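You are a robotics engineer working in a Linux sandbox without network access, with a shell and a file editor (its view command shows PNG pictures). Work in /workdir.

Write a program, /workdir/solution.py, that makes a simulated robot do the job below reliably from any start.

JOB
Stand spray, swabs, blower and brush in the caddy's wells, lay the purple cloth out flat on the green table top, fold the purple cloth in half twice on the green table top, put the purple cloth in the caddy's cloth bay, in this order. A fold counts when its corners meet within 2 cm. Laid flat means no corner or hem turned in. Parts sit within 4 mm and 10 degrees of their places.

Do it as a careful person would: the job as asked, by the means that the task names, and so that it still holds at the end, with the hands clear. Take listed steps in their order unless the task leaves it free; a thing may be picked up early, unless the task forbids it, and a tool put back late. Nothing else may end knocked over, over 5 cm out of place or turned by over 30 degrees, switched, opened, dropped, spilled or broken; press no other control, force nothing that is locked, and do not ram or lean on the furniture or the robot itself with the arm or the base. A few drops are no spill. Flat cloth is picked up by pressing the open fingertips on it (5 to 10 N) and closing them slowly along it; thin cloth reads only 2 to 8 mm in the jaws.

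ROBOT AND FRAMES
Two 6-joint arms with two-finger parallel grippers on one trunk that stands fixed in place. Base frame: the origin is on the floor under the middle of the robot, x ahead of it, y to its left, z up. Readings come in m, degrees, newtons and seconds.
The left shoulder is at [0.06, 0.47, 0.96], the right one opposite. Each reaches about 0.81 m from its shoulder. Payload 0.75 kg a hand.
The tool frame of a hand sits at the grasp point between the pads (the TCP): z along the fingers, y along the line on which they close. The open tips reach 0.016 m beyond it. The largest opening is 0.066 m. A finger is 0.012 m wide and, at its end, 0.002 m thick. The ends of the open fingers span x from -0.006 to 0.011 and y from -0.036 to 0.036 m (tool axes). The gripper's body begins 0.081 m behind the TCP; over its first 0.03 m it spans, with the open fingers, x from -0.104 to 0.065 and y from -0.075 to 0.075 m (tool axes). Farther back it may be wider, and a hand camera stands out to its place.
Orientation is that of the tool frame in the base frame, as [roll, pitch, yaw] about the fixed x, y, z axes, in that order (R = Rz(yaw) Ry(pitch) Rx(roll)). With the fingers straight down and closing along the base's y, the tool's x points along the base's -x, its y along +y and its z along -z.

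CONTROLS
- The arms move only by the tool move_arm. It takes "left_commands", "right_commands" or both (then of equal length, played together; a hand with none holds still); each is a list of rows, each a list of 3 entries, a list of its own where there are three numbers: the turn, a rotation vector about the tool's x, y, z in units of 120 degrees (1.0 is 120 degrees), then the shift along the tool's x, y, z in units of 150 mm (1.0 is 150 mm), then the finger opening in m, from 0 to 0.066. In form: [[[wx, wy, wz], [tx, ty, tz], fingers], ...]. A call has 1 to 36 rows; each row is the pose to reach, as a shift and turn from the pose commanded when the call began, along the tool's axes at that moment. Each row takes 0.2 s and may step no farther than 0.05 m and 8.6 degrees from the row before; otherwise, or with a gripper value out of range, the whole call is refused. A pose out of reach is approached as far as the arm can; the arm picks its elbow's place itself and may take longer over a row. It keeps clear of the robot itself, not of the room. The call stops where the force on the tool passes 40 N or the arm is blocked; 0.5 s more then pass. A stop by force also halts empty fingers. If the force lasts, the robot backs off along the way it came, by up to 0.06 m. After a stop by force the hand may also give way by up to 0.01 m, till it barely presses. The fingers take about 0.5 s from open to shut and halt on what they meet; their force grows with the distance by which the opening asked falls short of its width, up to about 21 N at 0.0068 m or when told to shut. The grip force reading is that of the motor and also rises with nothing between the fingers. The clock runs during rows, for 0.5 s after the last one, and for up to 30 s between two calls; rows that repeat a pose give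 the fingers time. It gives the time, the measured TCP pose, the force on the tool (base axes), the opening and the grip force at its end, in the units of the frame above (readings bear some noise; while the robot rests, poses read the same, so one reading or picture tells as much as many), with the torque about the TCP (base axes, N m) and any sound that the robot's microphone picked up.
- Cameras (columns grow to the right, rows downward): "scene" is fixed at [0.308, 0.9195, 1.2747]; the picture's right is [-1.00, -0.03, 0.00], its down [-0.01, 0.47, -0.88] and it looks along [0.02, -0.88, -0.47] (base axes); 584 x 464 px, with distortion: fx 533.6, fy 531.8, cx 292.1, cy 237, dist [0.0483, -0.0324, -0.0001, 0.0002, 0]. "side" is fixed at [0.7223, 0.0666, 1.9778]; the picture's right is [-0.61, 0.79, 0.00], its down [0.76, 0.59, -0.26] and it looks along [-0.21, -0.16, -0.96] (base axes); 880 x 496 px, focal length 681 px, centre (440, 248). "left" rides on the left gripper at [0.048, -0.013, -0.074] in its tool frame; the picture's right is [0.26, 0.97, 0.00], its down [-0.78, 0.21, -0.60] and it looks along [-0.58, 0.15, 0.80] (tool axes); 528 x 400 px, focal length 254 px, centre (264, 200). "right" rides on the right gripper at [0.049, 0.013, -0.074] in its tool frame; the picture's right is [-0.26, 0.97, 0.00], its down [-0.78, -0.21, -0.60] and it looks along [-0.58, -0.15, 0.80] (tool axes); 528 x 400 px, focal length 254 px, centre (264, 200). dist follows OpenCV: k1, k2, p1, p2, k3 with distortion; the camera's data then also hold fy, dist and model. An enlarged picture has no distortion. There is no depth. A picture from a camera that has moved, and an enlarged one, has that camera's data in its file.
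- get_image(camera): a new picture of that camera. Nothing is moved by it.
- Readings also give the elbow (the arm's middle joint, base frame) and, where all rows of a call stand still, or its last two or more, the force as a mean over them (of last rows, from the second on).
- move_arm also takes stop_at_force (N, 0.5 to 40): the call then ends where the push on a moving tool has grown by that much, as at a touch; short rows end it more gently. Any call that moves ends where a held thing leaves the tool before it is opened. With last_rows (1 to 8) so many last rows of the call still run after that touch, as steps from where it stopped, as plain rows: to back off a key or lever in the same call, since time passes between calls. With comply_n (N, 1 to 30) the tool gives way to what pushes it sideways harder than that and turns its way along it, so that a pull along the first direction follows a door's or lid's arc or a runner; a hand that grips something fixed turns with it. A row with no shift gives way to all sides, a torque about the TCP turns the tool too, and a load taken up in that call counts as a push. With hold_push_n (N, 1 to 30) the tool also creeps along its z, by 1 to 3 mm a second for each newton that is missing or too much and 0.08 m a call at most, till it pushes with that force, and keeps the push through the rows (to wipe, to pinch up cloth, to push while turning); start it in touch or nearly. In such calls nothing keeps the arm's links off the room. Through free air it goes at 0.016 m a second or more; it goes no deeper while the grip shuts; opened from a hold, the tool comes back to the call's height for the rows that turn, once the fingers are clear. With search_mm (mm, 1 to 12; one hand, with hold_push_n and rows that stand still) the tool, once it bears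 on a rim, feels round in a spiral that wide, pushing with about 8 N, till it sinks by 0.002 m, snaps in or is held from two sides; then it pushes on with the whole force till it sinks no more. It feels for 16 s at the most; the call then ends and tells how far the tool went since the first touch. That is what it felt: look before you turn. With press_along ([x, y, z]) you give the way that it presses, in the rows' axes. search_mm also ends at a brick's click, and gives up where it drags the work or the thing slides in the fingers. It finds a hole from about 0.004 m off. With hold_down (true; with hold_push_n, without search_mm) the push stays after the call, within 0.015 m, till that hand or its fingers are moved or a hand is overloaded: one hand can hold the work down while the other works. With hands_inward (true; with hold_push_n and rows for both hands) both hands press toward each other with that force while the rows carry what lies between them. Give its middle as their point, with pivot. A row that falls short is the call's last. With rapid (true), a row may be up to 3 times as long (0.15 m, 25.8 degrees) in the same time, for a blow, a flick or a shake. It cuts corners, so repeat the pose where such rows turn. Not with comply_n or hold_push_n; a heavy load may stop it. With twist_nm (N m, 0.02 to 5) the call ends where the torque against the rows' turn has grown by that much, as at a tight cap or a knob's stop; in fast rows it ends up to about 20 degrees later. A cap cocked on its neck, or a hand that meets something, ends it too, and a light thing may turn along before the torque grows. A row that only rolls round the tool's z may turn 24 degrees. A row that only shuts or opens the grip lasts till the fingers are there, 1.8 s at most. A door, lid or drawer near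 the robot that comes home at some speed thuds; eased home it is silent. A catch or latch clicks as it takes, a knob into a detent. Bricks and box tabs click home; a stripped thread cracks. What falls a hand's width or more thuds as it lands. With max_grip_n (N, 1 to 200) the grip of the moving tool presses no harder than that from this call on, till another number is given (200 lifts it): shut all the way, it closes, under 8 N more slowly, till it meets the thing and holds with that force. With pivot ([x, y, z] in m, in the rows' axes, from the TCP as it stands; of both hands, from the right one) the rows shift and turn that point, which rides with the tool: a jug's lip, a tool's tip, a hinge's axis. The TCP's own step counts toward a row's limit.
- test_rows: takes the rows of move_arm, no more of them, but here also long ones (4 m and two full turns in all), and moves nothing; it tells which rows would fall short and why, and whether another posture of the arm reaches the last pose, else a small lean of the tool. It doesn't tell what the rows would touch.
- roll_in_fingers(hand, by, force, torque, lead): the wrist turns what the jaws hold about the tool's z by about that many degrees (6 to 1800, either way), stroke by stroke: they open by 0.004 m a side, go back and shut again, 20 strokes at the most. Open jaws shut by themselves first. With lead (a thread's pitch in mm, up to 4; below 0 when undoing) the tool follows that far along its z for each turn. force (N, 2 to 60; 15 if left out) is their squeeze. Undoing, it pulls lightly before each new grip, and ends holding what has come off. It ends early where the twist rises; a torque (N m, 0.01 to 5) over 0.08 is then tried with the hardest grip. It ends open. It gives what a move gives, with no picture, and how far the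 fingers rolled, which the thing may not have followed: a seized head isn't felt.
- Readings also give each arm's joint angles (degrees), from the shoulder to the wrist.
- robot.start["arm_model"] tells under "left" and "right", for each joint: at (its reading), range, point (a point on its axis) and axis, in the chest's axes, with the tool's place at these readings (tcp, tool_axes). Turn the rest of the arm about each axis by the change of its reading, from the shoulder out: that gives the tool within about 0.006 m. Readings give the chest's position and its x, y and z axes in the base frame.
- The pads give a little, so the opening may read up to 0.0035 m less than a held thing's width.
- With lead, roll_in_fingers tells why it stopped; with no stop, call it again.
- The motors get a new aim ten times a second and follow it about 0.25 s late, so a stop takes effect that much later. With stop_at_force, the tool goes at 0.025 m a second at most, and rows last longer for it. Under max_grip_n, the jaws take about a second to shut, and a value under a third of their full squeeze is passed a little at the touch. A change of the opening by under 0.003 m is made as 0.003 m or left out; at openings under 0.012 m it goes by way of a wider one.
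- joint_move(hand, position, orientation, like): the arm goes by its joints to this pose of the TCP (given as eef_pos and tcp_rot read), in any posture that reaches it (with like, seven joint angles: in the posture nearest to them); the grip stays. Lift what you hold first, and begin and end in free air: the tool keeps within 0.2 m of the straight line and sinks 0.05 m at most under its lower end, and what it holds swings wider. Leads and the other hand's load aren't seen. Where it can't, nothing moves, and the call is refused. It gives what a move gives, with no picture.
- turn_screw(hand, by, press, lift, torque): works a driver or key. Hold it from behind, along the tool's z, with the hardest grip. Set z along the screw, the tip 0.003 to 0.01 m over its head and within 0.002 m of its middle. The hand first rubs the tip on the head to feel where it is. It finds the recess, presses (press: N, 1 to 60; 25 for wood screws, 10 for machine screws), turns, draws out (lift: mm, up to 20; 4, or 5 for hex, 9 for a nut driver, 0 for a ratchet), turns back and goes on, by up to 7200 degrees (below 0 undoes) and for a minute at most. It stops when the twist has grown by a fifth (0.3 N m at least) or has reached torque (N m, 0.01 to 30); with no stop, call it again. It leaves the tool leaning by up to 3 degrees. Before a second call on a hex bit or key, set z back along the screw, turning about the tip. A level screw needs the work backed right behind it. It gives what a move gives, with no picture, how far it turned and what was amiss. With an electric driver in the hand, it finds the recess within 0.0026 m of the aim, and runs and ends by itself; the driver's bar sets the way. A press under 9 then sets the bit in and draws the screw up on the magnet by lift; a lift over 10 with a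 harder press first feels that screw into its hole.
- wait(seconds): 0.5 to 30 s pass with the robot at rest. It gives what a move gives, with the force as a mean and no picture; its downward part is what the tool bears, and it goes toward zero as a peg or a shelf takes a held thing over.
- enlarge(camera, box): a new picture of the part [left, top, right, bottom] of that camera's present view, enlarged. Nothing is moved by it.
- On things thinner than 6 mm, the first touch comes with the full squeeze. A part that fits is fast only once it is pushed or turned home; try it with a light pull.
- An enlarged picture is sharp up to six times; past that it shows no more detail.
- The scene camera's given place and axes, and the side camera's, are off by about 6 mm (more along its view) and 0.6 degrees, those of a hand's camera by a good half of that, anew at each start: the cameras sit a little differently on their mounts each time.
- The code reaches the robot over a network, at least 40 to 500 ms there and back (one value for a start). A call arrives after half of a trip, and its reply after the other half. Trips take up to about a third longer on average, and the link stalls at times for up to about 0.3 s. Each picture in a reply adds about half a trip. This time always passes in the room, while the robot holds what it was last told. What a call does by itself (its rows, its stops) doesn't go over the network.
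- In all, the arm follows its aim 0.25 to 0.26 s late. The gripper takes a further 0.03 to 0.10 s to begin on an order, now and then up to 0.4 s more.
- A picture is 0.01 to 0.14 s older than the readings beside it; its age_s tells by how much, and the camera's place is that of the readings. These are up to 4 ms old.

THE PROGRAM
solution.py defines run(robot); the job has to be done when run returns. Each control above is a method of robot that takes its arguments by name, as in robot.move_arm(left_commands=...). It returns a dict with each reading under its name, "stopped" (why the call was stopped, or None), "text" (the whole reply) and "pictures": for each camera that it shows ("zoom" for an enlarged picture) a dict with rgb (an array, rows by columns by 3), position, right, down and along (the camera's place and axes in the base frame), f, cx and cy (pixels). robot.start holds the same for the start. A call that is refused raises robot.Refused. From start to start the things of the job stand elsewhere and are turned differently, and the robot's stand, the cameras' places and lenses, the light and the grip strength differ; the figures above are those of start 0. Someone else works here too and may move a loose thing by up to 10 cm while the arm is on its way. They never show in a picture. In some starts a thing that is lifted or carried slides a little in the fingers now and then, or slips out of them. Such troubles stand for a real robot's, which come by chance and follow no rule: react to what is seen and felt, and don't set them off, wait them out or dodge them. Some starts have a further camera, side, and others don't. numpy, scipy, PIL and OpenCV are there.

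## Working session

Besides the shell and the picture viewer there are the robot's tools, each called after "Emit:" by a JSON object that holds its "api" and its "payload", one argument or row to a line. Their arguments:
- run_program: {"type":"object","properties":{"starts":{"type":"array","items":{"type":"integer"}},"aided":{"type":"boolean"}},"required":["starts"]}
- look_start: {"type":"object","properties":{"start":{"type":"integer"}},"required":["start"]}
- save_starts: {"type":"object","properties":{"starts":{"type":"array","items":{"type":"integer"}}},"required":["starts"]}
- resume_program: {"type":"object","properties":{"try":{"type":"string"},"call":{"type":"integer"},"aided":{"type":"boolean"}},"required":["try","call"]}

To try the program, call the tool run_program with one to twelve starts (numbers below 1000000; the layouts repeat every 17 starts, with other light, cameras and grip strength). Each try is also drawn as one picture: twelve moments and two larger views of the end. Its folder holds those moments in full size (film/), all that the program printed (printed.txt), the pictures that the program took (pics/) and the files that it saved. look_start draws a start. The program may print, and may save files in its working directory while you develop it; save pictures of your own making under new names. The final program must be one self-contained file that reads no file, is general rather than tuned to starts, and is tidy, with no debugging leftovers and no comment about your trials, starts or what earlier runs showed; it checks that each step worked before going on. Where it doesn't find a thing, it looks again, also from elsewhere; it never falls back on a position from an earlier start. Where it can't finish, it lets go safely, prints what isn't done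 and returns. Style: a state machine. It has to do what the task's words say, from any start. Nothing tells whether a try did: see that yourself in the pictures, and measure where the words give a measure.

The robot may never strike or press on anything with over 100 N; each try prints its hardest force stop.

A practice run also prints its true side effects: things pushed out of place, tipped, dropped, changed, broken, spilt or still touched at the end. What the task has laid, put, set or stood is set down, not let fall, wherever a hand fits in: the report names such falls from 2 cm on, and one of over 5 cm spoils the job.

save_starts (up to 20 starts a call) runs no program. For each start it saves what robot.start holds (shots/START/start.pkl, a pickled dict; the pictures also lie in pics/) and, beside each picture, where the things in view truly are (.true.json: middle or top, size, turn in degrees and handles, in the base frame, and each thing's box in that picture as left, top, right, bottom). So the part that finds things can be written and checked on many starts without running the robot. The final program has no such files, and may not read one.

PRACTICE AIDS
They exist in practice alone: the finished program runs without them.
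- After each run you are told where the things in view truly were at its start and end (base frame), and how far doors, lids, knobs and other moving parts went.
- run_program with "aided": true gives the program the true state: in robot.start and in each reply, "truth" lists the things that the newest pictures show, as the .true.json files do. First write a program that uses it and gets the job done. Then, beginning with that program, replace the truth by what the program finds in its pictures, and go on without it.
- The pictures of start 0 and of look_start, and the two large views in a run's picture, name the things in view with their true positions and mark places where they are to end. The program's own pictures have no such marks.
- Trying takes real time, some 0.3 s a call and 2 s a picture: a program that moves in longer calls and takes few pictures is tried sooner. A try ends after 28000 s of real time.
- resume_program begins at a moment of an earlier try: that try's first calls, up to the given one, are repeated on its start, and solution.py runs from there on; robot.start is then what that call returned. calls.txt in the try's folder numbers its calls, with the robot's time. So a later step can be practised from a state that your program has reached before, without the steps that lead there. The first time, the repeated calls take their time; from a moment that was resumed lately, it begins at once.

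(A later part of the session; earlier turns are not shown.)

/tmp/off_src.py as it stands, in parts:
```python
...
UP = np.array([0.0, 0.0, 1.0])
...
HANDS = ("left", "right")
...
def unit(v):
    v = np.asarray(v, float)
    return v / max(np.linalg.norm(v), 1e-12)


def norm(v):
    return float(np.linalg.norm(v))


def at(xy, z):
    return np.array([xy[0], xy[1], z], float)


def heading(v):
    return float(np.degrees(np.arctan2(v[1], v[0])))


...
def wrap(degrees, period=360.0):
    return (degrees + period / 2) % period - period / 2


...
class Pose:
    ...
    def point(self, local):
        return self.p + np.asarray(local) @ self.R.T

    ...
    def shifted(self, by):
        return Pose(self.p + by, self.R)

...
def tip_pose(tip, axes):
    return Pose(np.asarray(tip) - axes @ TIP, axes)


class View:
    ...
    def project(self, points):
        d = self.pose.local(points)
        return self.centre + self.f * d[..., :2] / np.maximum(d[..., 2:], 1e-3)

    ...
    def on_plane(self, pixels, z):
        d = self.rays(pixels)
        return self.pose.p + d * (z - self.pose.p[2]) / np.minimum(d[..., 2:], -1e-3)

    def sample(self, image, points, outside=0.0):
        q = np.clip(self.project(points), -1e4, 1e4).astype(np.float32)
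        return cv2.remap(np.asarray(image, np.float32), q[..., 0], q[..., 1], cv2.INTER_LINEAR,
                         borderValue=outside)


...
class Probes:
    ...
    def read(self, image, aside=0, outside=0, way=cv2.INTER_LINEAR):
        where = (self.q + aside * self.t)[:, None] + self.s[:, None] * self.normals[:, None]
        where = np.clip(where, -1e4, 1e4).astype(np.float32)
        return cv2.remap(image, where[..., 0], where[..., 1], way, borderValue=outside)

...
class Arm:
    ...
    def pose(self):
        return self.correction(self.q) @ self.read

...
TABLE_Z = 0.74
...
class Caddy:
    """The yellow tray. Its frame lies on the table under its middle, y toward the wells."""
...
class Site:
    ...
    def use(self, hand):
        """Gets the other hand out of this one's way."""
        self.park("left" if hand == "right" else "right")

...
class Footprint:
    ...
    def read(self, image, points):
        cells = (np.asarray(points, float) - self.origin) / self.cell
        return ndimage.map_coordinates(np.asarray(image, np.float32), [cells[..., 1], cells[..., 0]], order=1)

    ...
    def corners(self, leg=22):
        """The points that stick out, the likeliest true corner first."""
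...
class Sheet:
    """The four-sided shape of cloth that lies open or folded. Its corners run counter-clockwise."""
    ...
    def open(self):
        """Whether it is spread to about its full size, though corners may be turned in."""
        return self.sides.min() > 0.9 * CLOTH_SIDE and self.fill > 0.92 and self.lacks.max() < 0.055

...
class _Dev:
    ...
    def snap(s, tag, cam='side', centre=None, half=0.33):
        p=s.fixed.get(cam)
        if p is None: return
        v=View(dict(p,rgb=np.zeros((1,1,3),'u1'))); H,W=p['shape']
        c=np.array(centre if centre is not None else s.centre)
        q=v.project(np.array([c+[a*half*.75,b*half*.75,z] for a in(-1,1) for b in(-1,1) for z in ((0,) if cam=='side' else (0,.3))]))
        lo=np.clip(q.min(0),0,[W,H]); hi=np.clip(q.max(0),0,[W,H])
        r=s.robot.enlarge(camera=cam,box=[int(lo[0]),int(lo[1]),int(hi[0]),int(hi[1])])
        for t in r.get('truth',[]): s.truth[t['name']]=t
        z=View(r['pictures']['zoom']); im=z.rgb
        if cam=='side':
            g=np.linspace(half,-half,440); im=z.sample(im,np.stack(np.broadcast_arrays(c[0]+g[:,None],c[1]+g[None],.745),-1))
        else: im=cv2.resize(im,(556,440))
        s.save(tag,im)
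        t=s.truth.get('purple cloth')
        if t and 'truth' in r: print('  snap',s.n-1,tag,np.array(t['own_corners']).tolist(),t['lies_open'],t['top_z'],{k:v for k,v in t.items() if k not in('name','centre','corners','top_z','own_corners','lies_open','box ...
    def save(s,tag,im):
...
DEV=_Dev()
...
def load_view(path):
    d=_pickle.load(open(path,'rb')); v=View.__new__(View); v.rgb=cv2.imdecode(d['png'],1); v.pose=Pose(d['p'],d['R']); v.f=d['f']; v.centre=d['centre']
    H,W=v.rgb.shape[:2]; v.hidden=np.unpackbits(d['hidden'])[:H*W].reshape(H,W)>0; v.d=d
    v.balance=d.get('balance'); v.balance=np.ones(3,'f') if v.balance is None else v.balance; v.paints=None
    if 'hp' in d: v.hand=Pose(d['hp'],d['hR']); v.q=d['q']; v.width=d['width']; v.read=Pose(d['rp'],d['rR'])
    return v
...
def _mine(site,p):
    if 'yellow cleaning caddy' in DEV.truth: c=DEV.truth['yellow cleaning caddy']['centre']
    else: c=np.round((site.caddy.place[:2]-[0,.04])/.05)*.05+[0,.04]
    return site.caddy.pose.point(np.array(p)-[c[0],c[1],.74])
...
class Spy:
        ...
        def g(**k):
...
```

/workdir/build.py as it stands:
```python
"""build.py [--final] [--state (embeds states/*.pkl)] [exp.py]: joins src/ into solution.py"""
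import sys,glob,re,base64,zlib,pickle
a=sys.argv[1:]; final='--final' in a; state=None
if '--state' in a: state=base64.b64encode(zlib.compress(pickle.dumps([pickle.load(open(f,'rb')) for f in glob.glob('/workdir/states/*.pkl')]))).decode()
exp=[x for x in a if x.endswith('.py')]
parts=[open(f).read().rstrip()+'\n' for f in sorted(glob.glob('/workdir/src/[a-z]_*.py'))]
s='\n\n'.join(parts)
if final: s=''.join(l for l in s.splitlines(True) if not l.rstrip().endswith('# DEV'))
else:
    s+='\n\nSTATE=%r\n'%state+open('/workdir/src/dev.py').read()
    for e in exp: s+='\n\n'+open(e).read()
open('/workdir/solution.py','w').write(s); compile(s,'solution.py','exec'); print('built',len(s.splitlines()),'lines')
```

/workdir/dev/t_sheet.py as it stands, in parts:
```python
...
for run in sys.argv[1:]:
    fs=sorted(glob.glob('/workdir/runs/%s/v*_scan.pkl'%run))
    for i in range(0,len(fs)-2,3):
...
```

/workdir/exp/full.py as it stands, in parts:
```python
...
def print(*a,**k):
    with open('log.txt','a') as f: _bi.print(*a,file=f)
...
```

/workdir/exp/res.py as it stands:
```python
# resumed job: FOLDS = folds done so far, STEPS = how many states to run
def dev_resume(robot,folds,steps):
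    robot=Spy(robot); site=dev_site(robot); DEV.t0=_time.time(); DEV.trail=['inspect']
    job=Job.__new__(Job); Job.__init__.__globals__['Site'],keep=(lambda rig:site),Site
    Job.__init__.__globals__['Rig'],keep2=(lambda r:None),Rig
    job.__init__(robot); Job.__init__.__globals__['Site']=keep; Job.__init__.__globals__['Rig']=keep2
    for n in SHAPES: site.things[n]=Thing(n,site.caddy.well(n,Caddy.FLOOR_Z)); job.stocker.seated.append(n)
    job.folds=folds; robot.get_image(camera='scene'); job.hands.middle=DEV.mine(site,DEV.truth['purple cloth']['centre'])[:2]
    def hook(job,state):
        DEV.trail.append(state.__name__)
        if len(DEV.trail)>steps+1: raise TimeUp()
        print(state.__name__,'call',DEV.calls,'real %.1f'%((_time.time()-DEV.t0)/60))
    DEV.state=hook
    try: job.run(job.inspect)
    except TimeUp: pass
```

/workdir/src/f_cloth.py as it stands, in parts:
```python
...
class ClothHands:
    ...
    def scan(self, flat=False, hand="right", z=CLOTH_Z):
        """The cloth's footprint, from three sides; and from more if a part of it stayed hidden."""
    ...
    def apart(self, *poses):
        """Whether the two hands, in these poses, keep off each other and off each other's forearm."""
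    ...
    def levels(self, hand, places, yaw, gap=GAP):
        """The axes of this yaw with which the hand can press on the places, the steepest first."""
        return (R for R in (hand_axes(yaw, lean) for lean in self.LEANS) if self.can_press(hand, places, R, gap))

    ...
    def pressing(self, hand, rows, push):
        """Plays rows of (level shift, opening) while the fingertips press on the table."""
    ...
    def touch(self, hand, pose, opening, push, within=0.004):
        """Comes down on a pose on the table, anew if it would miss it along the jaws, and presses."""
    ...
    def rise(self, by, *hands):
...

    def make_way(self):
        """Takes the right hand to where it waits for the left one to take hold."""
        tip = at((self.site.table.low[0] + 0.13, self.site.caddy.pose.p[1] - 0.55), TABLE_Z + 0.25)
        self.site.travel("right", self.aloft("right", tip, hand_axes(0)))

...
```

View /workdir/dev/m.png

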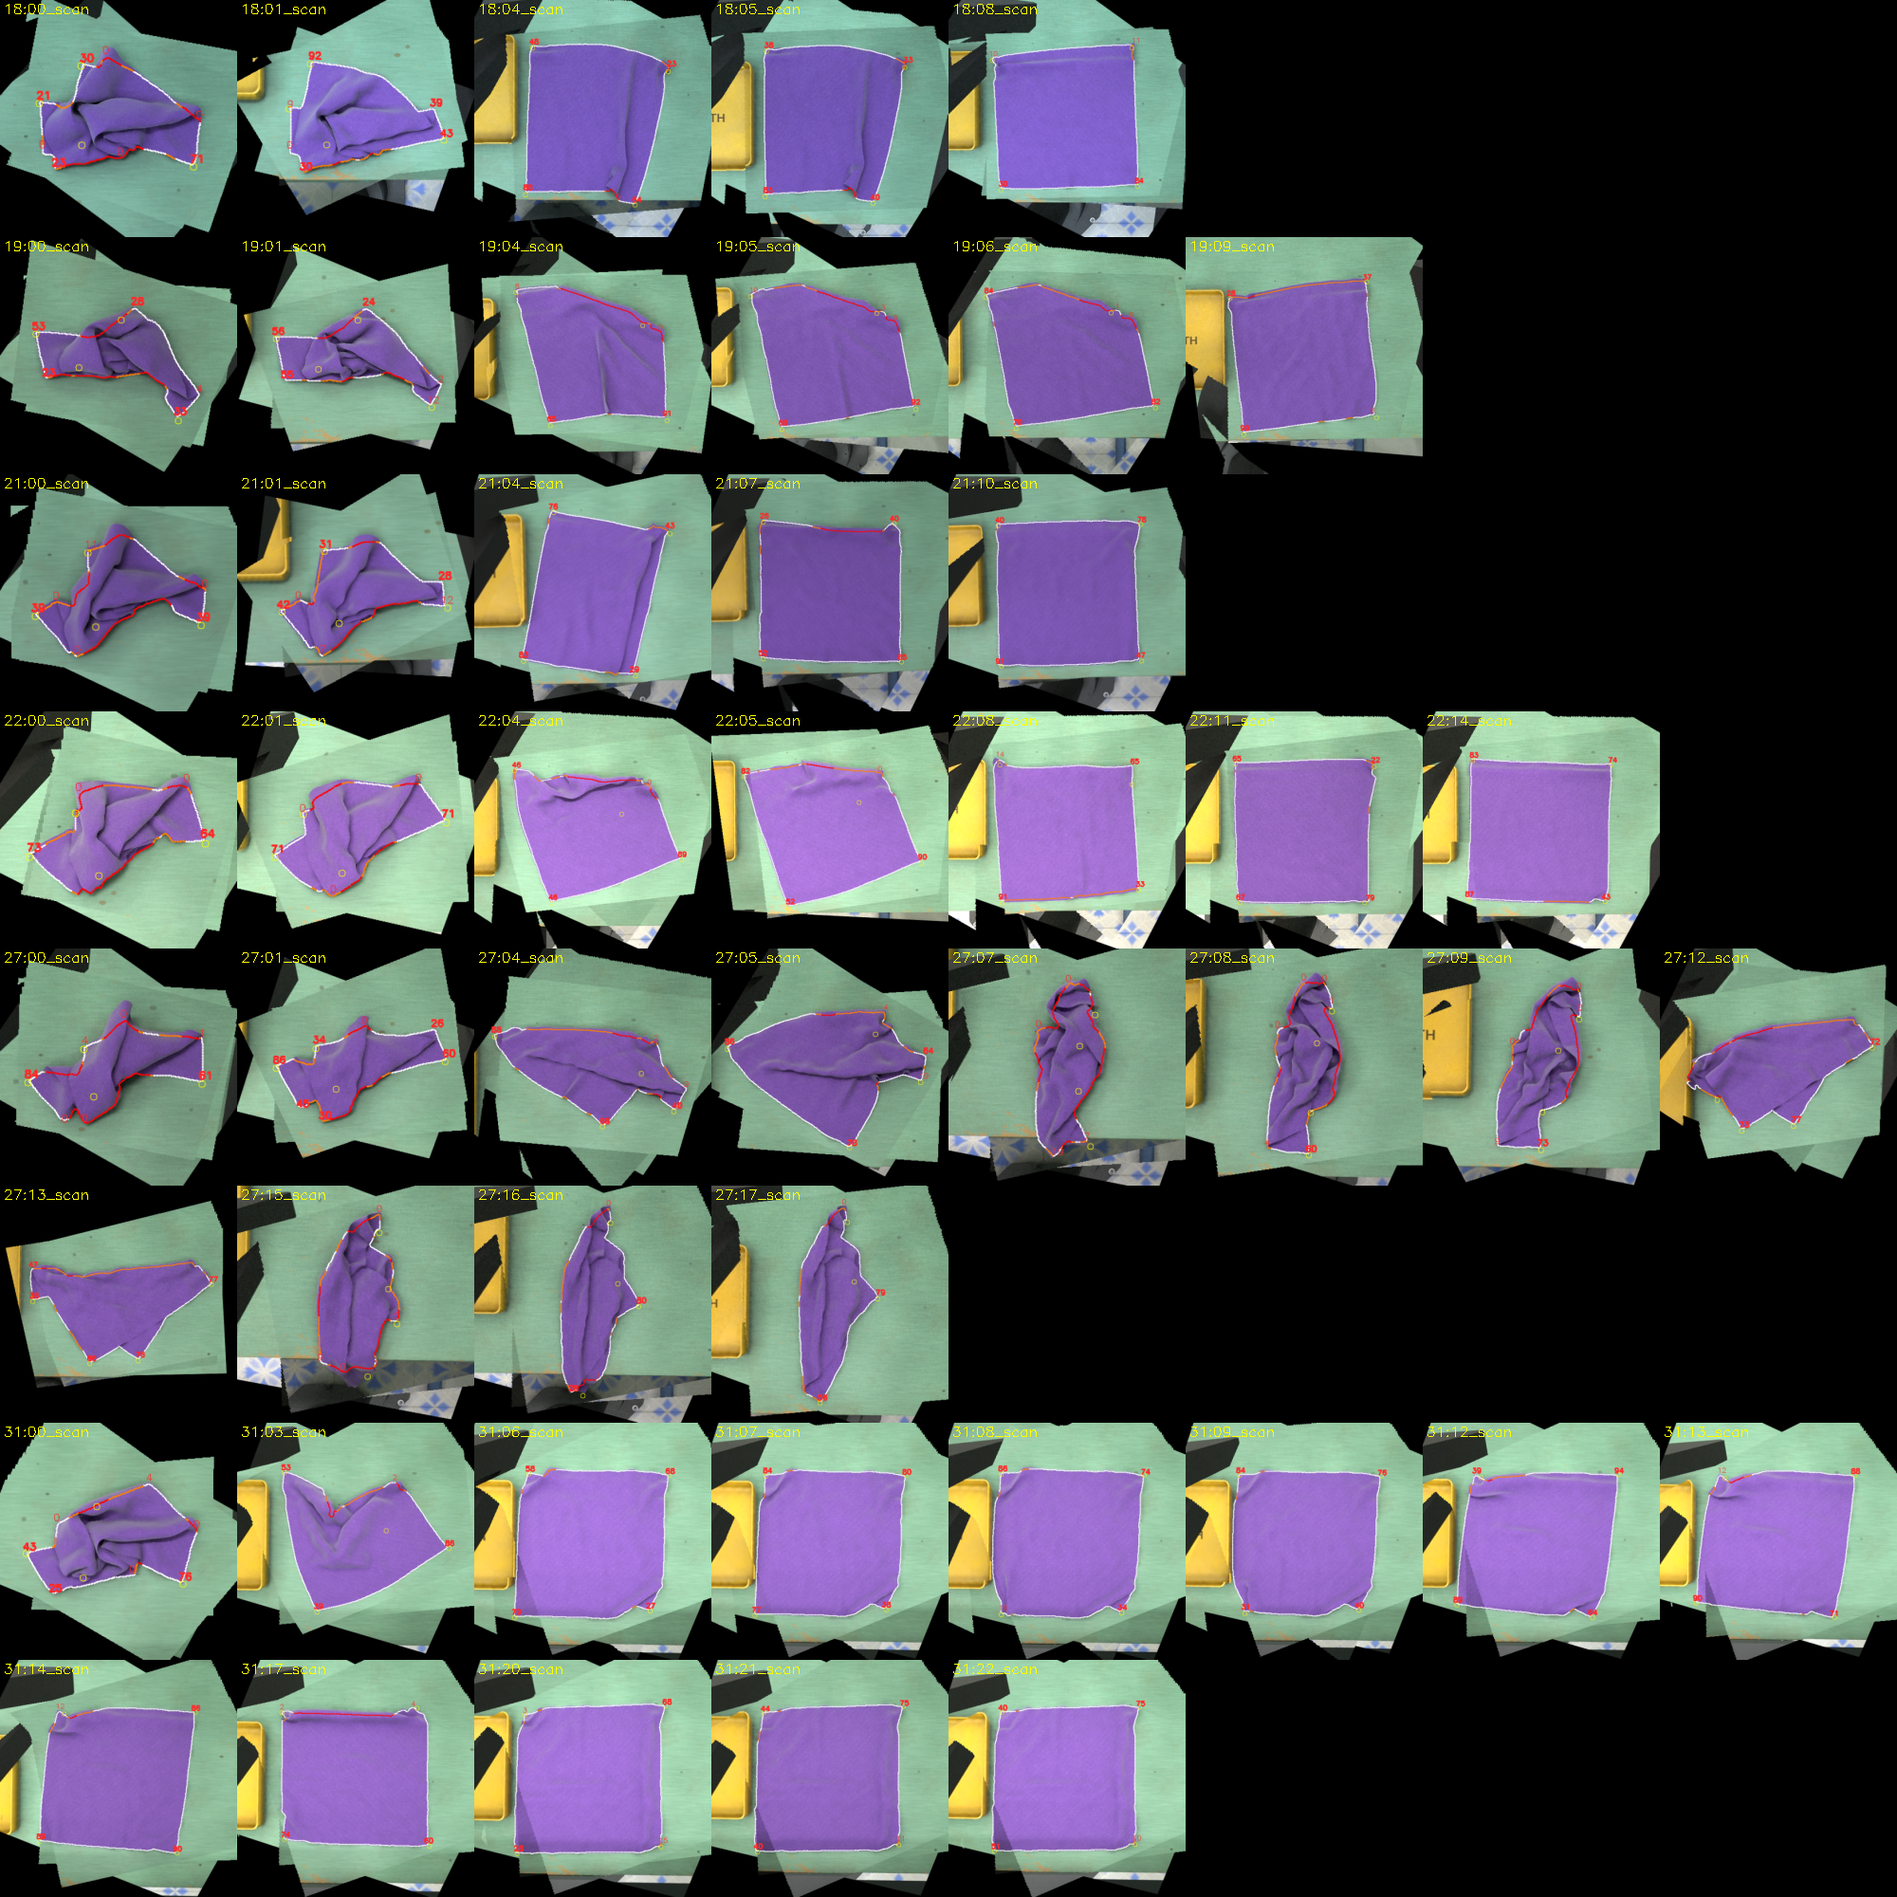

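```bash
cd /workdir && for s in 19 22 29 31; do echo "=== $s"; awk '/^fold /{n++} n>=1' runs/077_start$s/log.txt | grep -v "sure\|miss \|hover\|seated\|notice\|seek" | sed 's/array//g; s/ {}//; s/0\.\([0-9][0-9][0-9]\)/\1/g' | cut -c1-200 | head -38; done
```

```text
=== 19
fold  call 326 t 570.4 real 20.2
   ridge (([ 4.2, -1.9,  4.7]), 'yaw -82 lean 30 slope 004', ([ 3.9, -3.3, 10. ])) (([3.3, 1.5, 1.2]), 'yaw -82 lean 0 slope 003', ([-5.6, -1.6, 11.5]))
  snap 10 ridge [[676, -297, 741], [639, 014, 741], [353, -0.01, 741], [393, -317, 741]] 0.91 754
         (([ 1.4, -1.6,  7.3]), 0132, ([-10.9,   9. ,   2.8])) (([3.4, 2.5, 5.1]), 0132, ([-6.2, -1.7, -0.1]))
         (([ 1.3, -1.2,  6.9]), 0019, ([-10.6,   8.9,   3.3])) (([3.6, 1.7, 5.7]), 0016, ([-7.7, -3.1,  1.1]))
  snap 11 ridge [[676, -294, 741], [637, 014, 741], [352, -012, 741], [399, -317, 741]] 0.89 757
  snap 12 up [[531, -312, 768], [508, 0.0, 763], [496, 003, 759], [524, -298, 768]] 0.1 922
   widths [0019, 0016]
  snap 13 down [[692, -125, 745], [381, -154, 741], [374, -161, 741], [679, -141, 744]] 0.44 806
inspect  call 359 t 622.3 real 23.0
   scan d014 area 0.51  open 0.5 [[692, -119, 5], [381, -151, 1], [374, -158, 1], [680, -133, 3]]
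     sheet [156, 315, 154, 317] fill 1.01 lacks [6, -2, 0, 1] raised [1, 4, 1, 1] at [380, -155] pairs [10, 19, 299, 307, 312, 320]
fold  call 368 t 644.3 real 23.4
   ridge (([ 1.6, -3.1,  5.3]), 'yaw -87 lean 30 slope 055', ([-1.6,  3.1, 13.1])) (([ 0.5, -1.7,  1.8]), 'yaw -86 lean 10 slope 052', ([-3.7, -2.9,  8.8]))
  snap 15 ridge [[679, -129, 745], [387, -147, 0.74], [386, -159, 741], [666, -144, 743]] 0.48 755
         (([-2.5, -3.2,  6.5]), 0149, ([-4.4,  3.8,  0. ])) (([-0.1, -0.6,  4.7]), 0149, ([-2.3, -0.7,  1.5]))
         (([ 0.6, -3.4,  8.3]), 0022, ([-2.2,  3.1,  2.3])) (([ 0.3, -0.9,  4.8]), 0089, ([-3.2, -2.4,  1.4]))
  snap 16 ridge [[679, -129, 745], [0.39, -143, 743], [388, -158, 743], [666, -144, 743]] 0.47 758
  snap 19 up [[582, -146, 745], [362, -027, 745], [396, -156, 867], [563, -0.16, 743]] 0.35 882
   corner [ 5861 -1559] [ 206  -0005] [0022, 0089]
  snap 20 down [[583, -147, 745], [421, -038, 755], [0.54, -162, 752], [565, -161, 744]] 0.28 774
   placed [ 1.6 -4.8  6.5] [0.8 1.1 1.4]
  snap 21 open [[583, -147, 744], [418, -038, 752], [536, -167, 754], [566, -162, 741]] 0.28 771
  snap 22 smoothed [[579, -145, 743], [417, -033, 752], [572, -164, 751], [562, -162, 741]] 0.29 0.77
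  snap 23 smoothed [[577, -135, 743], [408, -033, 752], [571, -154, 752], [561, -153, 741]] 0.29 0.77
inspect  call 410 t 712.1 real 27.4
   scan d024 area 0.29  open 0.29 [[577, -131, 3], [407, -30, 12], [571, -150, 12], [561, -149, 1]]
     sheet [166, 159, 182, 167] fill 1.00 lacks [1, 3, 14, 4] raised [1, 1, 3, 2] at [396, -139] pairs [15, 22, 24, 195, 198, 203]
stow  call 418 t 729.5 real 27.8
   ridge (([ 3.3, -0.5,  4.8]), 'yaw -100 lean 20 slope 075', ([-2.4,  3.8,  9.3])) (([ 0.4, -1.6,  5.8]), 'yaw 83 lean 43 slope -083', ([-2.9, -5.9, 13.8]))
   !! move_arm stopped in row 4 (right hand): the force on the tool passed its limit at 40 N (the readings are from after the []
        cut short at [0224, 0219] [([-3.1,  4. ,  2.4]), ([-1.3, -0.4,  3.2])]
  snap 25 ridge [[565, -135, 743], [404, -025, 763], [549, -154, 757], [549, -153, 741]] 0.27 777
         (([-2.9, -0.9,  7.3]), 0132, ([-7. ,  7.5,  2.4])) (([-9.7,  2.9,  6.3]), 0149, ([ 1. , -0.4, -5.6]))
         (([-1.1, -2.2,  8.7]), 003, ([-4.8,  5.5,  4.9])) (([-9.2,  4.3,  9.2]), 0022, ([-1. , -0.1, -1.1]))
  snap 26 ridge [[565, -135, 743], [405, -027, 764], [549, -152, 756], [548, -153, 741]] 0.27 0.78
  snap 27 up [[403, -089, 757], [452, -0.1, 821], [431, -115, 787], [395, -136, 782]] 0.08 953
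   widths [0024, 0016]
=== 22
fold  call 343 t 675.7 real 27.8
   ridge (([ 3.9, -1.1,  6.6]), 'yaw -92 lean 30 slope -002', ([-0.7,  1.5, 11.9])) (([-2.6, -0.5,  0.7]), 'yaw -92 lean 0 slope -004', ([-0.7, -0.8, 13.2]))
  snap 15 ridge [[327, 003, 741], [0.32, -304, 0.75], [605, -324, 745], [615, -007, 742]] 0.92 754
         (([4. , 0.5, 8.7]), 0156, ([-9.5,  9.2,  3.1])) (([-4.8, -0.2,  2.4]), 0138, ([-5.1, -2.3,  1.1]))
         (([3.2, 0. , 8.9]), 0018, ([-9.6, 10. ,  3.1])) (([-3.9,  0.4,  2.5]), 0018, ([0.9, 0.6, 1.8]))
  snap 16 ridge [[331, 004, 741], [0.32, -303, 0.75], [603, -323, 745], [615, -0.01, 741]] 0.91 755
  snap 17 up [[463, -002, 768], [433, -305, 764], [455, -319, 761], [463, -005, 762]] 0.1 919
   widths [0018, 0018]
  snap 18 down [[318, -161, 743], [621, -152, 759], [639, -138, 741], [325, -167, 741]] 0.47 781
inspect  call 374 t 728.3 real 30.6
   scan d019 area 0.51  open 0.51 [[324, -163, 3], [626, -152, 19], [644, -139, 1], [330, -170, 1]]
     sheet [163, 316, 146, 321] fill 1.00 lacks [10, 0, -4, 2] raised [7, 2, 3, 2] at [326, -163] pairs [9, 29, 297, 303, 315, 321]
fold  call 383 t 751.2 real 31.1
   ridge (([ 1.2, -1.7,  5.5]), 'yaw -89 lean 30 slope 055', ([ 0. ,  3.1, 11.9])) (([-1.6, -1.5,  2.1]), 'yaw -88 lean 10 slope 051', ([-1.9, -3.1, 12.6]))
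   !! move_arm stopped in row 3 (left hand): the force on the tool passed its limit at 40 N (the readings are from after the  []
        cut short at [0268, 027] [([-3.1,  2. ,  2.1]), ([-2.3, -0.9,  4.1])]
  snap 20 ridge [[327, -157, 763], [603, -157, 0.76], [625, -143, 741], [323, -155, 753]] 0.48 763
         (([-4.2, -3.1,  7. ]), 0148, ([-1.5,  3.4, -2. ])) (([-9.9, -0.9,  4.2]), 0135, ([-1.4, -1.1, -3.5]))
         (([-3.1, -4.5,  8.8]), 0029, ([ 2.1, -2.2,  0.2])) (([-9.1,  0.7,  5.5]), 0026, ([0.7, 0. , 0.2]))
  snap 21 ridge [[333, -161, 764], [589, -161, 758], [616, -144, 741], [328, -151, 756]] 0.46 764
  snap 24 up [[344, -161, 884], [503, -155, 758], [532, -137, 741], [339, -152, 878]] 0.32 888
   corner [ 5385 -1586] [2126 0042] [0029, 0026]
  snap 25 down [[497, -0.16, 768], [503, -154, 741], [531, -137, 741], [493, -151, 763]] 0.25 769
   placed [-0.7 -4.8  2.7] [-0.4  2.   1.8]
  snap 26 open [[506, -156, 0.78], [503, -155, 746], [532, -137, 741], [491, -151, 771]] 0.25 0.78
  snap 27 smoothed [[528, -159, 743], [498, -147, 742], [526, -135, 741], [512, -161, 746]] 0.27 763
  snap 28 smoothed [[525, -153, 743], [495, -141, 741], [523, -129, 741], [0.51, -155, 746]] 0.27 0.76
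inspect  call 430 t 826.1 real 36.2
   scan d029 area 0.28  open 0.27 [[531, -154, 3], [501, -142, 1], [529, -130, 1], [516, -156, 6]]
     sheet [171, 167, 155, 164] fill 0.99 lacks [4, 17, -1, 4] raised [2, 1, 2, 3] at [373, -147] pairs [15, 21, 24, 29, 30, 32]
stow  call 438 t 843.5 real 36.6
   ridge (([1.3, 1.6, 5.5]), 'yaw -93 lean 20 slope 078', ([-1.7,  3.8,  9.5])) (([-1.5, -1.1,  5.6]), 'yaw 90 lean 37 slope -080', ([-1.2, -2. , 13.9]))
  snap 30 ridge [[513, -0.15, 744], [481, -0.14, 741], [511, -129, 741], [491, -156, 746]] 0.24 764
         (([-1. ,  0.7,  7.2]), 014, ([-2.6,  3.2,  2.3])) (([-5.6, -1.4,  6.3]), 0148, ([-0.5,  0.7, -5.6]))
         (([-0.6,  0.3,  7.2]), 0062, ([-0.3,  0.2,  3. ])) (([-4.7,  0.7,  8.8]), 0091, ([-0.6,  0.2, -3.3]))
  snap 31 ridge [[512, -0.15, 744], [482, -0.14, 743], [512, -0.13, 741], [486, -157, 746]] 0.24 771
  snap 32 up [[384, -0.14, 799], [376, -138, 824], [362, -115, 787], [389, -149, 826]] 0.06 958
   widths [0026, 0091]
=== 29
fold  call 246 t 449.3 real 16.3
   scan d008 area 0.99  open 0.96 [[557, -334, 1], [535, -23, 1], [234, -30, 1], [248, -341, 5]]
   nearer [-017  -0349] misfit 0040
     sheet [301, 304, 315, 312] fill 1.01 lacks [-4, 1, 2, 8] raised [3, 4, 0, 1] at [252, -315] pairs [301, 309, 311, 312, 428, 444]
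   ridge (([0.4, 0.2, 0.8]), 'yaw -89 lean 10 slope 001', ([-4.5,  4.9, 10.2])) (([-1.9, -1.1,  0.4]), 'yaw -89 lean 0 slope 001', ([-2.4, -1.8,  8.6]))
  snap 9 ridge [[551, -316, 741], [531, 0.0, 741], [248, -009, 741], [266, -321, 745]] 0.91 755
         (([-0.4,  0.7,  5.2]), 0144, ([-7.7, 10.2,  2.1])) (([-3.8, -1.4,  2.9]), 0148, ([-3.1, -1.5,  0.5]))
         (([-0.1,  0.8,  5. ]), 0018, ([-4.9,  6.3,  1.7])) (([-2.9, -2.2,  3.2]), 0018, ([-0.4, -1. ,  1. ]))
  snap 10 ridge [[551, -315, 741], [532, 0.0, 741], [0.25, -008, 741], [267, -0.32, 745]] 0.91 755
  snap 11 up [[405, -324, 0.76], [397, -0.01, 761], [389, -009, 757], [394, -311, 762]] 0.07 917
   widths [0018, 0018]
  snap 12 down [[602, -153, 745], [286, -158, 741], [288, -163, 741], [595, -157, 747]] 0.45 784
inspect  call 283 t 519.6 real 19.0
   scan d013 area 0.51  open 0.5 [[597, -172, 5], [281, -178, 1], [283, -182, 1], [590, -176, 7]]
     sheet [318, 156, 311, 153] fill 1.01 lacks [-2, -1, 2, 1] raised [6, 3, 4, 2] at [296, -154] pairs [4, 8, 307, 309, 314, 316]
fold  call 292 t 541.9 real 19.4
   ridge (([-0.2, -0.3,  4.6]), 'yaw -88 lean 30 slope 052', ([-2.7,  4.6, 13.9])) (([-1. ,  0.3,  1.7]), 'yaw -87 lean 10 slope 048', ([-1.4, -2.2,  8.4]))
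  snap 14 ridge [[599, -147, 745], [301, -156, 742], [296, -154, 742], [591, -149, 747]] 0.49 754
         (([-0.4,  1.3,  5.9]), 0148, ([-1.3,  1.4, -3.2])) (([-3.2,  0.5,  3.1]), 0151, ([-1.9, -2.5, -1.4]))
         (([1. , 0.2, 7. ]), 0018, ([ 0.4, -2. ,  0.1])) (([-3.3, -0.1,  3.3]), 0018, ([-2. , -1.1,  0.2]))
  snap 15 ridge [[599, -147, 745], [0.29, -153, 743], [308, -155, 744], [591, -149, 747]] 0.49 757
  snap 18 up [[514, -159, 745], [252, -047, 743], [314, -158, 863], [505, -161, 747]] 0.37 876
   corner [ 5155 -1603] [ 2195 -0063] [0018, 0018]
  snap 19 down [[515, -159, 746], [0.34, -026, 748], [474, -163, 752], [506, -161, 747]] 0.28 768
   placed [-0.3 -1.6  3.5] [-0.8  1.3  1.4]
  snap 20 open [[515, -159, 746], [338, -025, 749], [0.47, -0.16, 0.76], [506, -161, 747]] 0.29 767
  snap 21 smoothed [[508, -158, 745], [336, -019, 0.75], [496, -158, 757], [0.5, -0.16, 746]] 0.29 767
  snap 22 smoothed [[507, -153, 745], [329, -022, 749], [494, -154, 756], [499, -155, 746]] 0.3 767
inspect  call 332 t 608.4 real 24.1
   scan d023 area 0.30  open 0.3 [[502, -173, 5], [323, -43, 9], [489, -174, 16], [494, -175, 6]]
     sheet [184, 160, 179, 156] fill 0.99 lacks [1, 19, 6, 1] raised [2, 3, 5, 1] at [334, -148] pairs [8, 11, 17, 211, 216, 221]
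spread  call 339 t 617.8 real 24.4
   pair #0+29 q0.25 #1+98 q0.00 False
   pair #0+179 q0.70 #0+29 q0.25 True
   pinch left [ 0.49  -009] yaw -78 lean 20 0.0
   pinch left [ 0.49  -009] yaw -78 lean 20 0029
   pinch right [ 486 -135] yaw 88 lean 37 0022
   stretch 126 128
=== 31
fold  call 440 t 904.2 real 34.4
   ridge (([0.8, 0.6, 1.8]), 'yaw -89 lean 0 slope -002', ([ 2.4, -2.8, 10.6])) (([-0.3,  0.2,  1. ]), 'yaw -89 lean 0 slope 002', ([-2.9, -2.6,  8.9]))
  snap 23 ridge [[233, 015, 741], [248, -0.29, 752], [524, -303, 741], [513, 006, 741]] 0.89 759
         (([ 1.2, -0.2,  6.2]), 0146, ([-8. , 12.2,  0.9])) (([-1.7,  0.6,  3.9]), 0146, ([-3.9, -2.4, -0.6]))
         (([ 2. , -0.5,  5.6]), 0019, ([ 5.2, -8. ,  4.9])) (([-0.7,  1.4,  4.4]), 0019, ([ 0.4,  0. , -0.5]))
  snap 24 ridge [[233, 015, 741], [249, -291, 752], [525, -302, 741], [513, 005, 741]] 0.89 0.76
  snap 25 up [[372, 014, 0.76], [364, -288, 769], [374, -304, 763], [383, 003, 763]] 0.1 919
   widths [0019, 0019]
  snap 26 down [[281, -171, 741], [582, -157, 748], [599, -0.15, 742], [0.29, -157, 741]] 0.47 777
inspect  call 467 t 953.1 real 38.6
   scan d027 area 0.51  open 0.5 [[280, -176, 1], [581, -165, 8], [598, -159, 2], [289, -162, 1]]
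     sheet [156, 315, 156, 318] fill 1.00 lacks [6, -1, 0, 3] raised [2, 1, 1, 2] at [280, -172] pairs [17, 19, 292, 301, 309, 319]
fold  call 476 t 975.7 real 39.2
   ridge (([ 0.8, -2.3,  4.8]), 'yaw -90 lean 30 slope 051', ([-0.8,  3.5, 13.9])) (([-0.3, -0.8,  1.7]), 'yaw -89 lean 10 slope 053', ([ 0.3, -2.9, 14.6]))
        cut short at [0301, 0298] [([0.4, 1.2, 2.8]), ([1.7, 1.3, 0.5])]
  snap 28 ridge [[288, -165, 741], [565, -156, 751], [585, -146, 743], [291, -148, 741]] 0.47 758
         (([-7.2, -5.4,  9.3]), 0146, ([ 0.5,  0.7, -5.5])) (([-3.2,  0.7,  4.2]), 0146, ([ 0.9, -0.9, -3.5]))
         (([-7.5, -7.6, 13. ]), 0019, ([ 0.4, -2. , -4.2])) (([-4.1,  1.9,  5.2]), 0019, ([0.9, 1.9, 0.3]))
  snap 29 ridge [[293, -0.16, 746], [561, -159, 0.75], [584, -147, 743], [293, -142, 742]] 0.47 766
  snap 32 up [[299, -162, 867], [468, -179, 0.75], [492, -0.17, 743], [298, -142, 864]] 0.33 887
   corner [ 4902 -1843] [ 2104 -0122] [0019, 0019]
  snap 33 down [[454, -172, 753], [466, -181, 753], [492, -171, 741], [453, -152, 749]] 0.25 774
   placed [ 1.  -2.   1.1] [1.1 3.5 1.9]
  snap 34 open [[0.45, -169, 755], [0.47, -181, 751], [493, -0.17, 743], [0.45, -152, 754]] 0.25 772
  snap 35 smoothed [[493, -169, 0.76], [466, -182, 0.75], [485, -168, 742], [457, -148, 756]] 0.26 773
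  snap 36 smoothed [[491, -167, 759], [465, -0.18, 749], [483, -165, 742], [453, -152, 757]] 0.27 771
inspect  call 521 t 1048.9 real 48.5
   scan d037 area 0.27  open 0.27 [[490, -174, 19], [464, -187, 9], [482, -172, 2], [452, -159, 17]]
     sheet [163, 156, 157, 167] fill 1.00 lacks [10, 3, 7, 3] raised [3, 3, 4, 1] at [327, -182] pairs [19, 24, 31, 31, 36, 41]
stow  call 528 t 1058.9 real 48.8
END TIMEUP
```

```bash
cd /workdir && cat dev/off.py | head -40; cat > dev/corner.py <<'E'
import sys,glob; sys.path.insert(0,'/workdir/dev')
from off import *
rows=[]
for r,n in [a.split(':') for a in sys.argv[1:]]:
    fs=sorted(glob.glob('/workdir/runs/%s/v*_scan.pkl'%r)); vs=[load_view(f) for f in fs]
    sel=[v for v in vs if abs(v.d['truth']['purple cloth']['lies_open']-.27)<.035 and np.ptp(np.array(v.d['truth']['purple cloth']['own_corners'])[:,:2],axis=0).max()<.06 and v.d['arm']=='right'][:3]
    ims=[]
    for v in sel:
        t=v.d['truth']; c=t['yellow cleaning caddy']['centre']; P=Caddy(*v.d['caddy']).pose.point(np.array(t['purple cloth']['own_corners'])-[c[0],c[1],.74])
        m=P.mean(0); g=np.linspace(.06,-.06,400); im=v.sample(v.rgb,np.stack(np.broadcast_arrays(m[0]+g[:,None],m[1]+g[None],.746),-1))
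        im=np.clip((im-im.mean()*.4)*1.9,0,255).astype('u1').copy()
        for k,p in enumerate(P):
            q=v.on_plane(v.project(p),.746); cv2.putText(im,str(k),(int((m[1]+.06-q[1])/.12*400)-4,int((m[0]+.06-q[0])/.12*400)+4),0,.45,(255,255,0),1)
        ims.append(im)
    rows.append(np.hstack(ims))
cv2.imwrite('/workdir/dev/m.png',np.vstack(rows)[...,::-1])
E
python3 dev/corner.py 077_start18:0 077_start20:0 077_start21:0 077_start31:0
```

```text
"""offline helpers: from off import *; site=off_site('runs/X')"""
import sys,glob,pickle,os
sys.path.insert(0,'/workdir')
src='\n\n'.join(open(f).read() for f in sorted(glob.glob('/workdir/src/[a-z]_*.py')))+'\nSTATE=None\n'+open('/workdir/src/dev.py').read()
open('/tmp/off_src.py','w').write(src)
exec(compile(src,'/tmp/off_src.py','exec'))
def off_site(path):
    S=pickle.load(open(path if path.endswith('.pkl') else path+'/state.pkl','rb'))
    for h in HANDS: S['start']['pictures'][h]['rgb']=np.zeros((400,528,3),'u1')
    class _R: start=S['start']
    rig=Rig(_R); site=Site(rig)
    for h,a in rig.arms.items():
        a.errors=S['errors'][h]; site.fingers[h]=np.unpackbits(S['fingers'][h])[:400*528].reshape(400,528)>0
    site.balance=S.get('balance',site.balance); site.caddy=Caddy(*S['caddy']); site.table=Table.__new__(Table); site.table.low,site.table.high=S['table']
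    return site
def off_foot(files):
    views=[load_view(f) for f in files]
    rough=Footprint(views[:1],[.45,-.2],.42,cell=.003)
    reach=np.linalg.norm(rough.outline-rough.middle,axis=1).max()+.025
    return Footprint(views,rough.middle,reach+.02),views
```

View /workdir/dev/m.png

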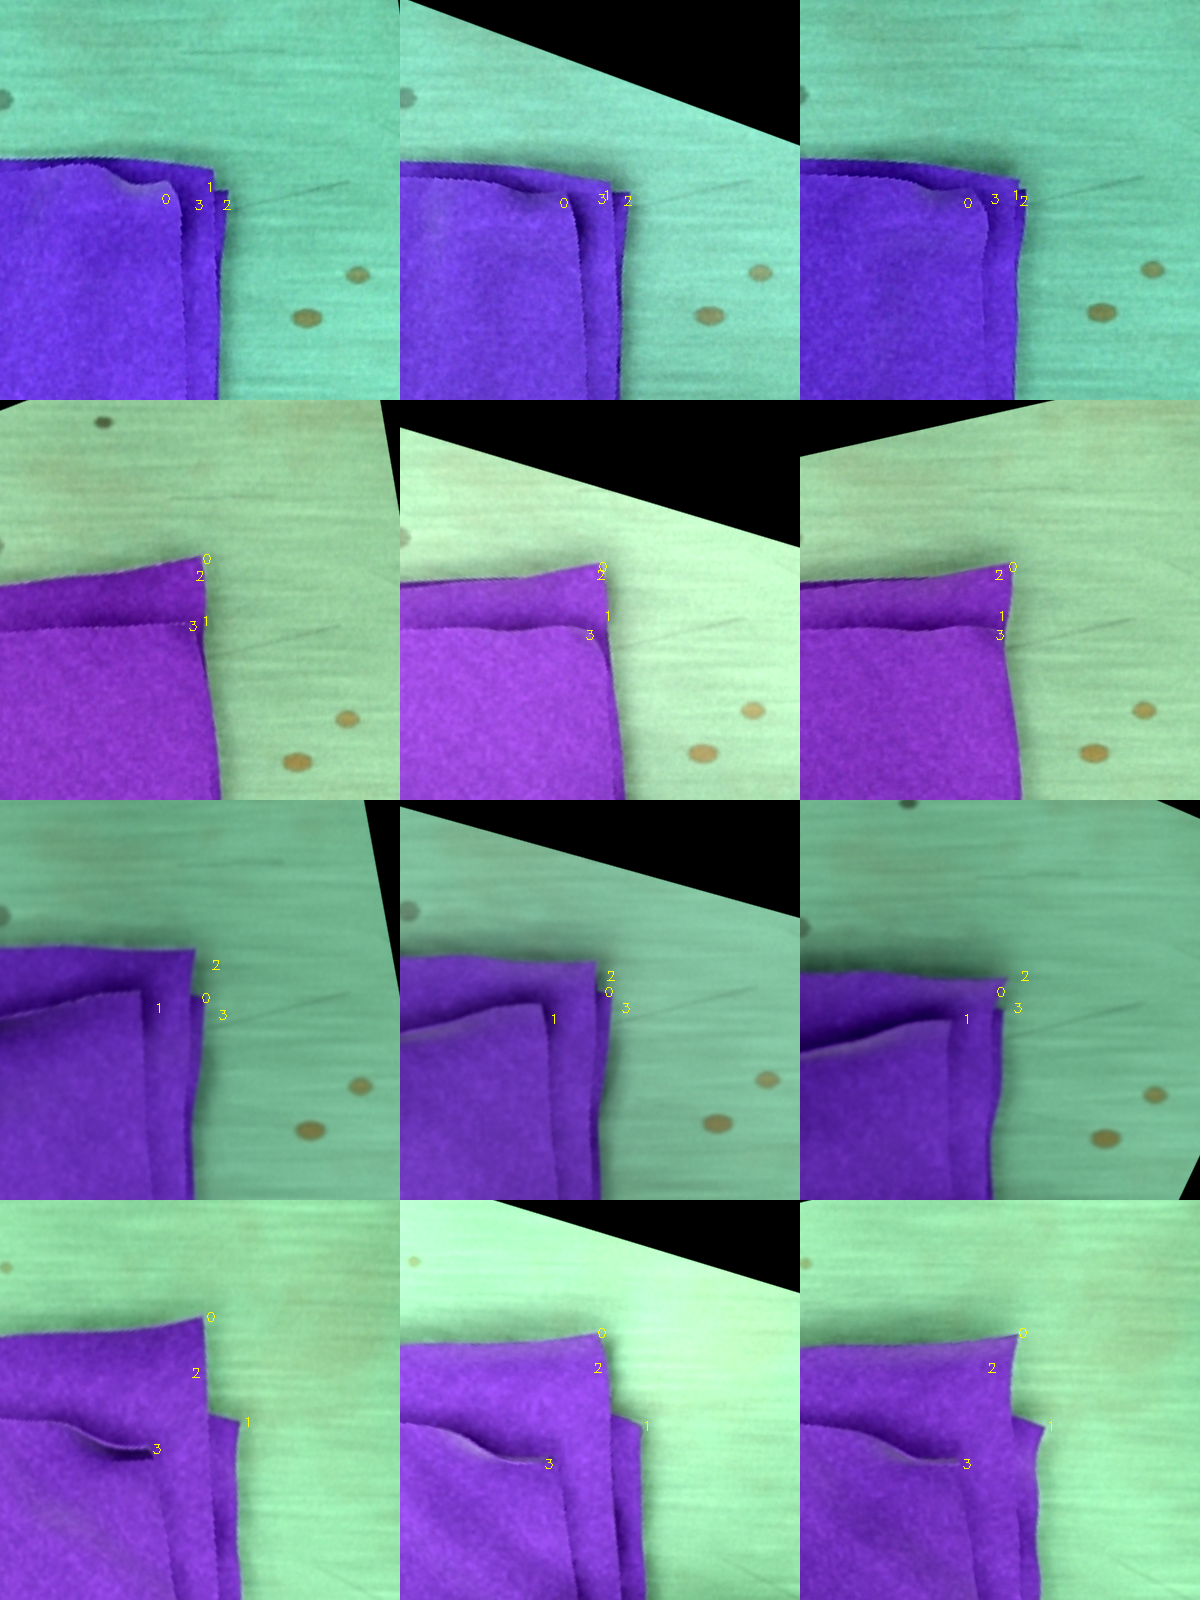

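```bash
cd /workdir && cp -r src /tmp/src_ctx14 && python3 - <<'E'
import re
p='src/f_cloth.py'; s=open(p).read()
s=s.replace('''    def make_way(self):''','''    def stroke(self, pins, start, end):
        """One hand pins the cloth at the first of some places that will do; the other strokes it taut toward an end.

        Returns whether the hands could get there.
        """
        way = heading(end - start)
        for (holder, stroker), pin in itertools.product((HANDS, HANDS[::-1]), pins):
            bearing = self.arms[holder].bearing(pin)
            held = [tip_pose(at(pin, TABLE_Z), R) for by in (0, -30, 30) for R in self.levels(holder, [pin], bearing + by, 0.0)]
            yaws = sorted(way + np.array([90, -90, 60, -60, 120, -120]), key=lambda yaw: abs(wrap(yaw - self.arms[stroker].bearing(end))) > 120)
            strokes = (tip_pose(at(start, TABLE_Z), R) for yaw in yaws for R in self.levels(stroker, [start, end], yaw, 0.0))
            for b, a in itertools.product(strokes if held else (), held):
                if all(self.apart(*(a, b.shifted(by * UP))[::1 if holder == "left" else -1]) for by in (0, 0.05, 0.1)):
                    self.make_way() if holder == "left" else self.site.use(holder)
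                    self.touch(holder, a, 0.0, self.PUSH)
                    self.touch(stroker, b, 0.0, 3)
                    count = int(norm(end - start) / 0.01) + 1
                    self.pressing(stroker, [((end - start) * (i + 1) / count, 0.0) for i in range(count)], 3)
                    self.rise(0.05, *HANDS)
                    return True
        return False

    def make_way(self):''')
open(p,'w').write(s)
E
cat > exp/p7.py <<'E'
def run(robot):
    try: dev_resume(robot,1,3)
    finally: pass
    job=DEV.job; H=job.hands; sh=job.sheet
    def tell(tag):
        DEV.snap(tag,'scene')
        print('   ',tag,[a.force for a in H.arms.values()],'real %.1f'%((_time.time()-DEV.t0)/60),'call',DEV.calls)
    k=int((sh.corners@[-1,1]).argmin()); tip=sh.corners[k]; c=sh.corners[(k+2)%4]; d=unit(tip-c)
    print(H.stroke([c+.03*d],tip-.075*d,tip+.005*d)); tell('diag')
    H.scan(flat=True); sh=Sheet(H.seen); DEV.sheet(job.site,sh)
    k=int((sh.corners@[-1,1]).argmin()); tip=sh.corners[k]; c=sh.corners[(k+2)%4]; d=unit(tip-c)
    a=unit(sh.corners[(k+1)%4]-c); b=unit(sh.corners[(k-1)%4]-c); a,b=(a,b) if a[0]>b[0] else (b,a)
    print(H.stroke([c+.02*a+w*b for w in(.1,.08,.06,.04,.02)],tip-.07*a-.02*b,tip+.005*a-.02*b)); tell('along')
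    H.scan(flat=True); sh=Sheet(H.seen); DEV.sheet(job.site,sh)
E
sed -i 's/    job.folds=folds; robot.get_image/    DEV.job=job; job.folds=folds; robot.get_image/' exp/res.py; ls states; python3 build.py --state exp/res.py exp/p7.py
```

```text
0.pkl
051_11.pkl
12.pkl
2.pkl
3.pkl
4.pkl
8.pkl
built 2957 lines
```

Emit:
{"api": "resume_program", "payload": {
  "try": "051_start11",
  "call": 246,
  "aided": true
}}

```text
start 11: the program crashed; ended at 554 s after 63 calls; force stops 0; side effects: none; picture: runs/078_start11/film.png
truly, at the start (base frame, m): blue spray bottle middle [0.338, 0.325, 0.79], turned -48.0 degrees; white swab pot middle [0.332, 0.181, 0.777], turned 66.0 degrees; red dust blower middle [0.379, -0.07, 0.794], turned -85.0 degrees; dusting brush middle [0.318, 0.401, 0.793], turned 159.0 degrees; purple cloth middle [0.555, -0.207, 0.755], its own corners [[0.555, -0.087, 0.741], [0.498, -0.162, 0.741], [0.531, -0.348, 0.745], [0.63, -0.185, 0.741]], 26% lying open; green table top top [0.536, -0.108, 0.74], turned 90.0 degrees; caddy's cloth bay top [0.5, 0.126, 0.744], turned -90.0 degrees; yellow cleaning caddy middle [0.5, 0.19, 0.753], turned -90.0 degrees
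truly, at the end (base frame, m): blue spray bottle middle [0.578, 0.324, 0.794], turned -112.0 degrees; white swab pot middle [0.528, 0.324, 0.781], turned 91.0 degrees; red dust blower middle [0.471, 0.324, 0.798], turned -46.0 degrees; dusting brush middle [0.422, 0.324, 0.797], turned 151.0 degrees; purple cloth middle [0.423, -0.089, 0.744], its own corners [[0.491, -0.174, 0.741], [0.487, -0.173, 0.742], [0.5, -0.173, 0.741], [0.376, -0.07, 0.747]], 26% lying open; green table top top [0.536, -0.108, 0.74], turned 90.0 degrees; caddy's cloth bay top [0.501, 0.125, 0.744], turned -90.0 degrees; yellow cleaning caddy middle [0.501, 0.19, 0.753], turned -90.0 degrees
49, array([-2.4,  3.5, -1.3])) (array([-3.6,  2.4,  5.9]), 0.0145, array([-2.7, -2.9, -1.5]))
         (array([-2.4, -3.2, 10.3]), 0.0031, array([-0.7, -0.1,  0.3])) (array([-3.3,  2.6,  6.2]), 0.0074, array([-1.6, -1.2,  0.8]))
  snap 2 ridge [[0.318, -0.16, 0.755], [0.595, -0.164, 0.742], [0.608, -0.161, 0.741], [0.313, -0.154, 0.741]] 0.47 0.759 {}
  snap 5 up [[0.33, -0.154, 0.87], [0.49, -0.181, 0.742], [0.505, -0.181, 0.741], [0.317, -0.067, 0.768]] 0.34 0.877 {}
   corner [ 0.5069 -0.1793] [ 0.1961 -0.0145] [0.0031, 0.0016]
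  snap 6 down [[0.467, -0.17, 0.755], [0.494, -0.181, 0.742], [0.508, -0.18, 0.741], [0.378, -0.081, 0.751]] 0.26 0.765 {}
   placed [-0.4 -2.1  0.5] [0.7 1.1 1.3]
  snap 7 open [[0.479, -0.177, 0.752], [0.493, -0.182, 0.742], [0.508, -0.181, 0.741], [0.378, -0.081, 0.75]] 0.26 0.768 {}
  snap 8 smoothed [[0.492, -0.181, 0.741], [0.488, -0.18, 0.742], [0.5, -0.18, 0.741], [0.377, -0.075, 0.749]] 0.27 0.771 {}
  snap 9 smoothed [[0.491, -0.174, 0.741], [0.487, -0.173, 0.742], [0.5, -0.173, 0.741], [0.376, -0.07, 0.747]] 0.26 0.761 {}
inspect call 54 real 5.6
   scan d010 area 0.27  open 0.26 [[489, -171, 1], [485, -170, 2], [498, -170, 1], [374, -68, 7]]
     sheet [158, 161, 168, 152] fill 1.01 lacks [-1, 3, 6, 3] raised [3, 1, 2, 2] at [334, -156] pairs [4, 9, 13, 152, 155, 161]
Traceback (most recent call last):
  File "solution.py", line 2952, in run
    print(H.stroke([c+.03*d],tip-.075*d,tip+.005*d)); tell('diag')
          ~~~~~~~~^^^^^^^^^^^^^^^^^^^^^^^^^^^^^^^^^
  File "solution.py", line 2102, in stroke
    self.touch(holder, a, 0.0, self.PUSH)
    ~~~~~~~~~~^^^^^^^^^^^^^^^^^^^^^^^^^^^
  File "solution.py", line 1965, in touch
    self.site.move(hand, low, step=0.02)
    ~~~~~~~~~~~~~~^^^^^^^^^^^^^^^^^^^^^^
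  File "solution.py", line 1041, in move
    stopped = self.rig.go(hand, *poses, **options)
  File "solution.py", line 410, in go
    return self.follow({name: poses}, openings=None if opening is None else {name: opening}, **options)
           ~~~~~~~~~~~^^^^^^^^^^^^^^^^^^^^^^^^^^^^^^^^^^^^^^^^^^^^^^^^^^^^^^^^^^^^^^^^^^^^^^^^^^^^^^^^^
  File "solution.py", line 382, in follow
    raise Trouble(f"the {name} hand's way leads out of its reach")
<run_path>.Trouble: the left hand's way leads out of its reach
```

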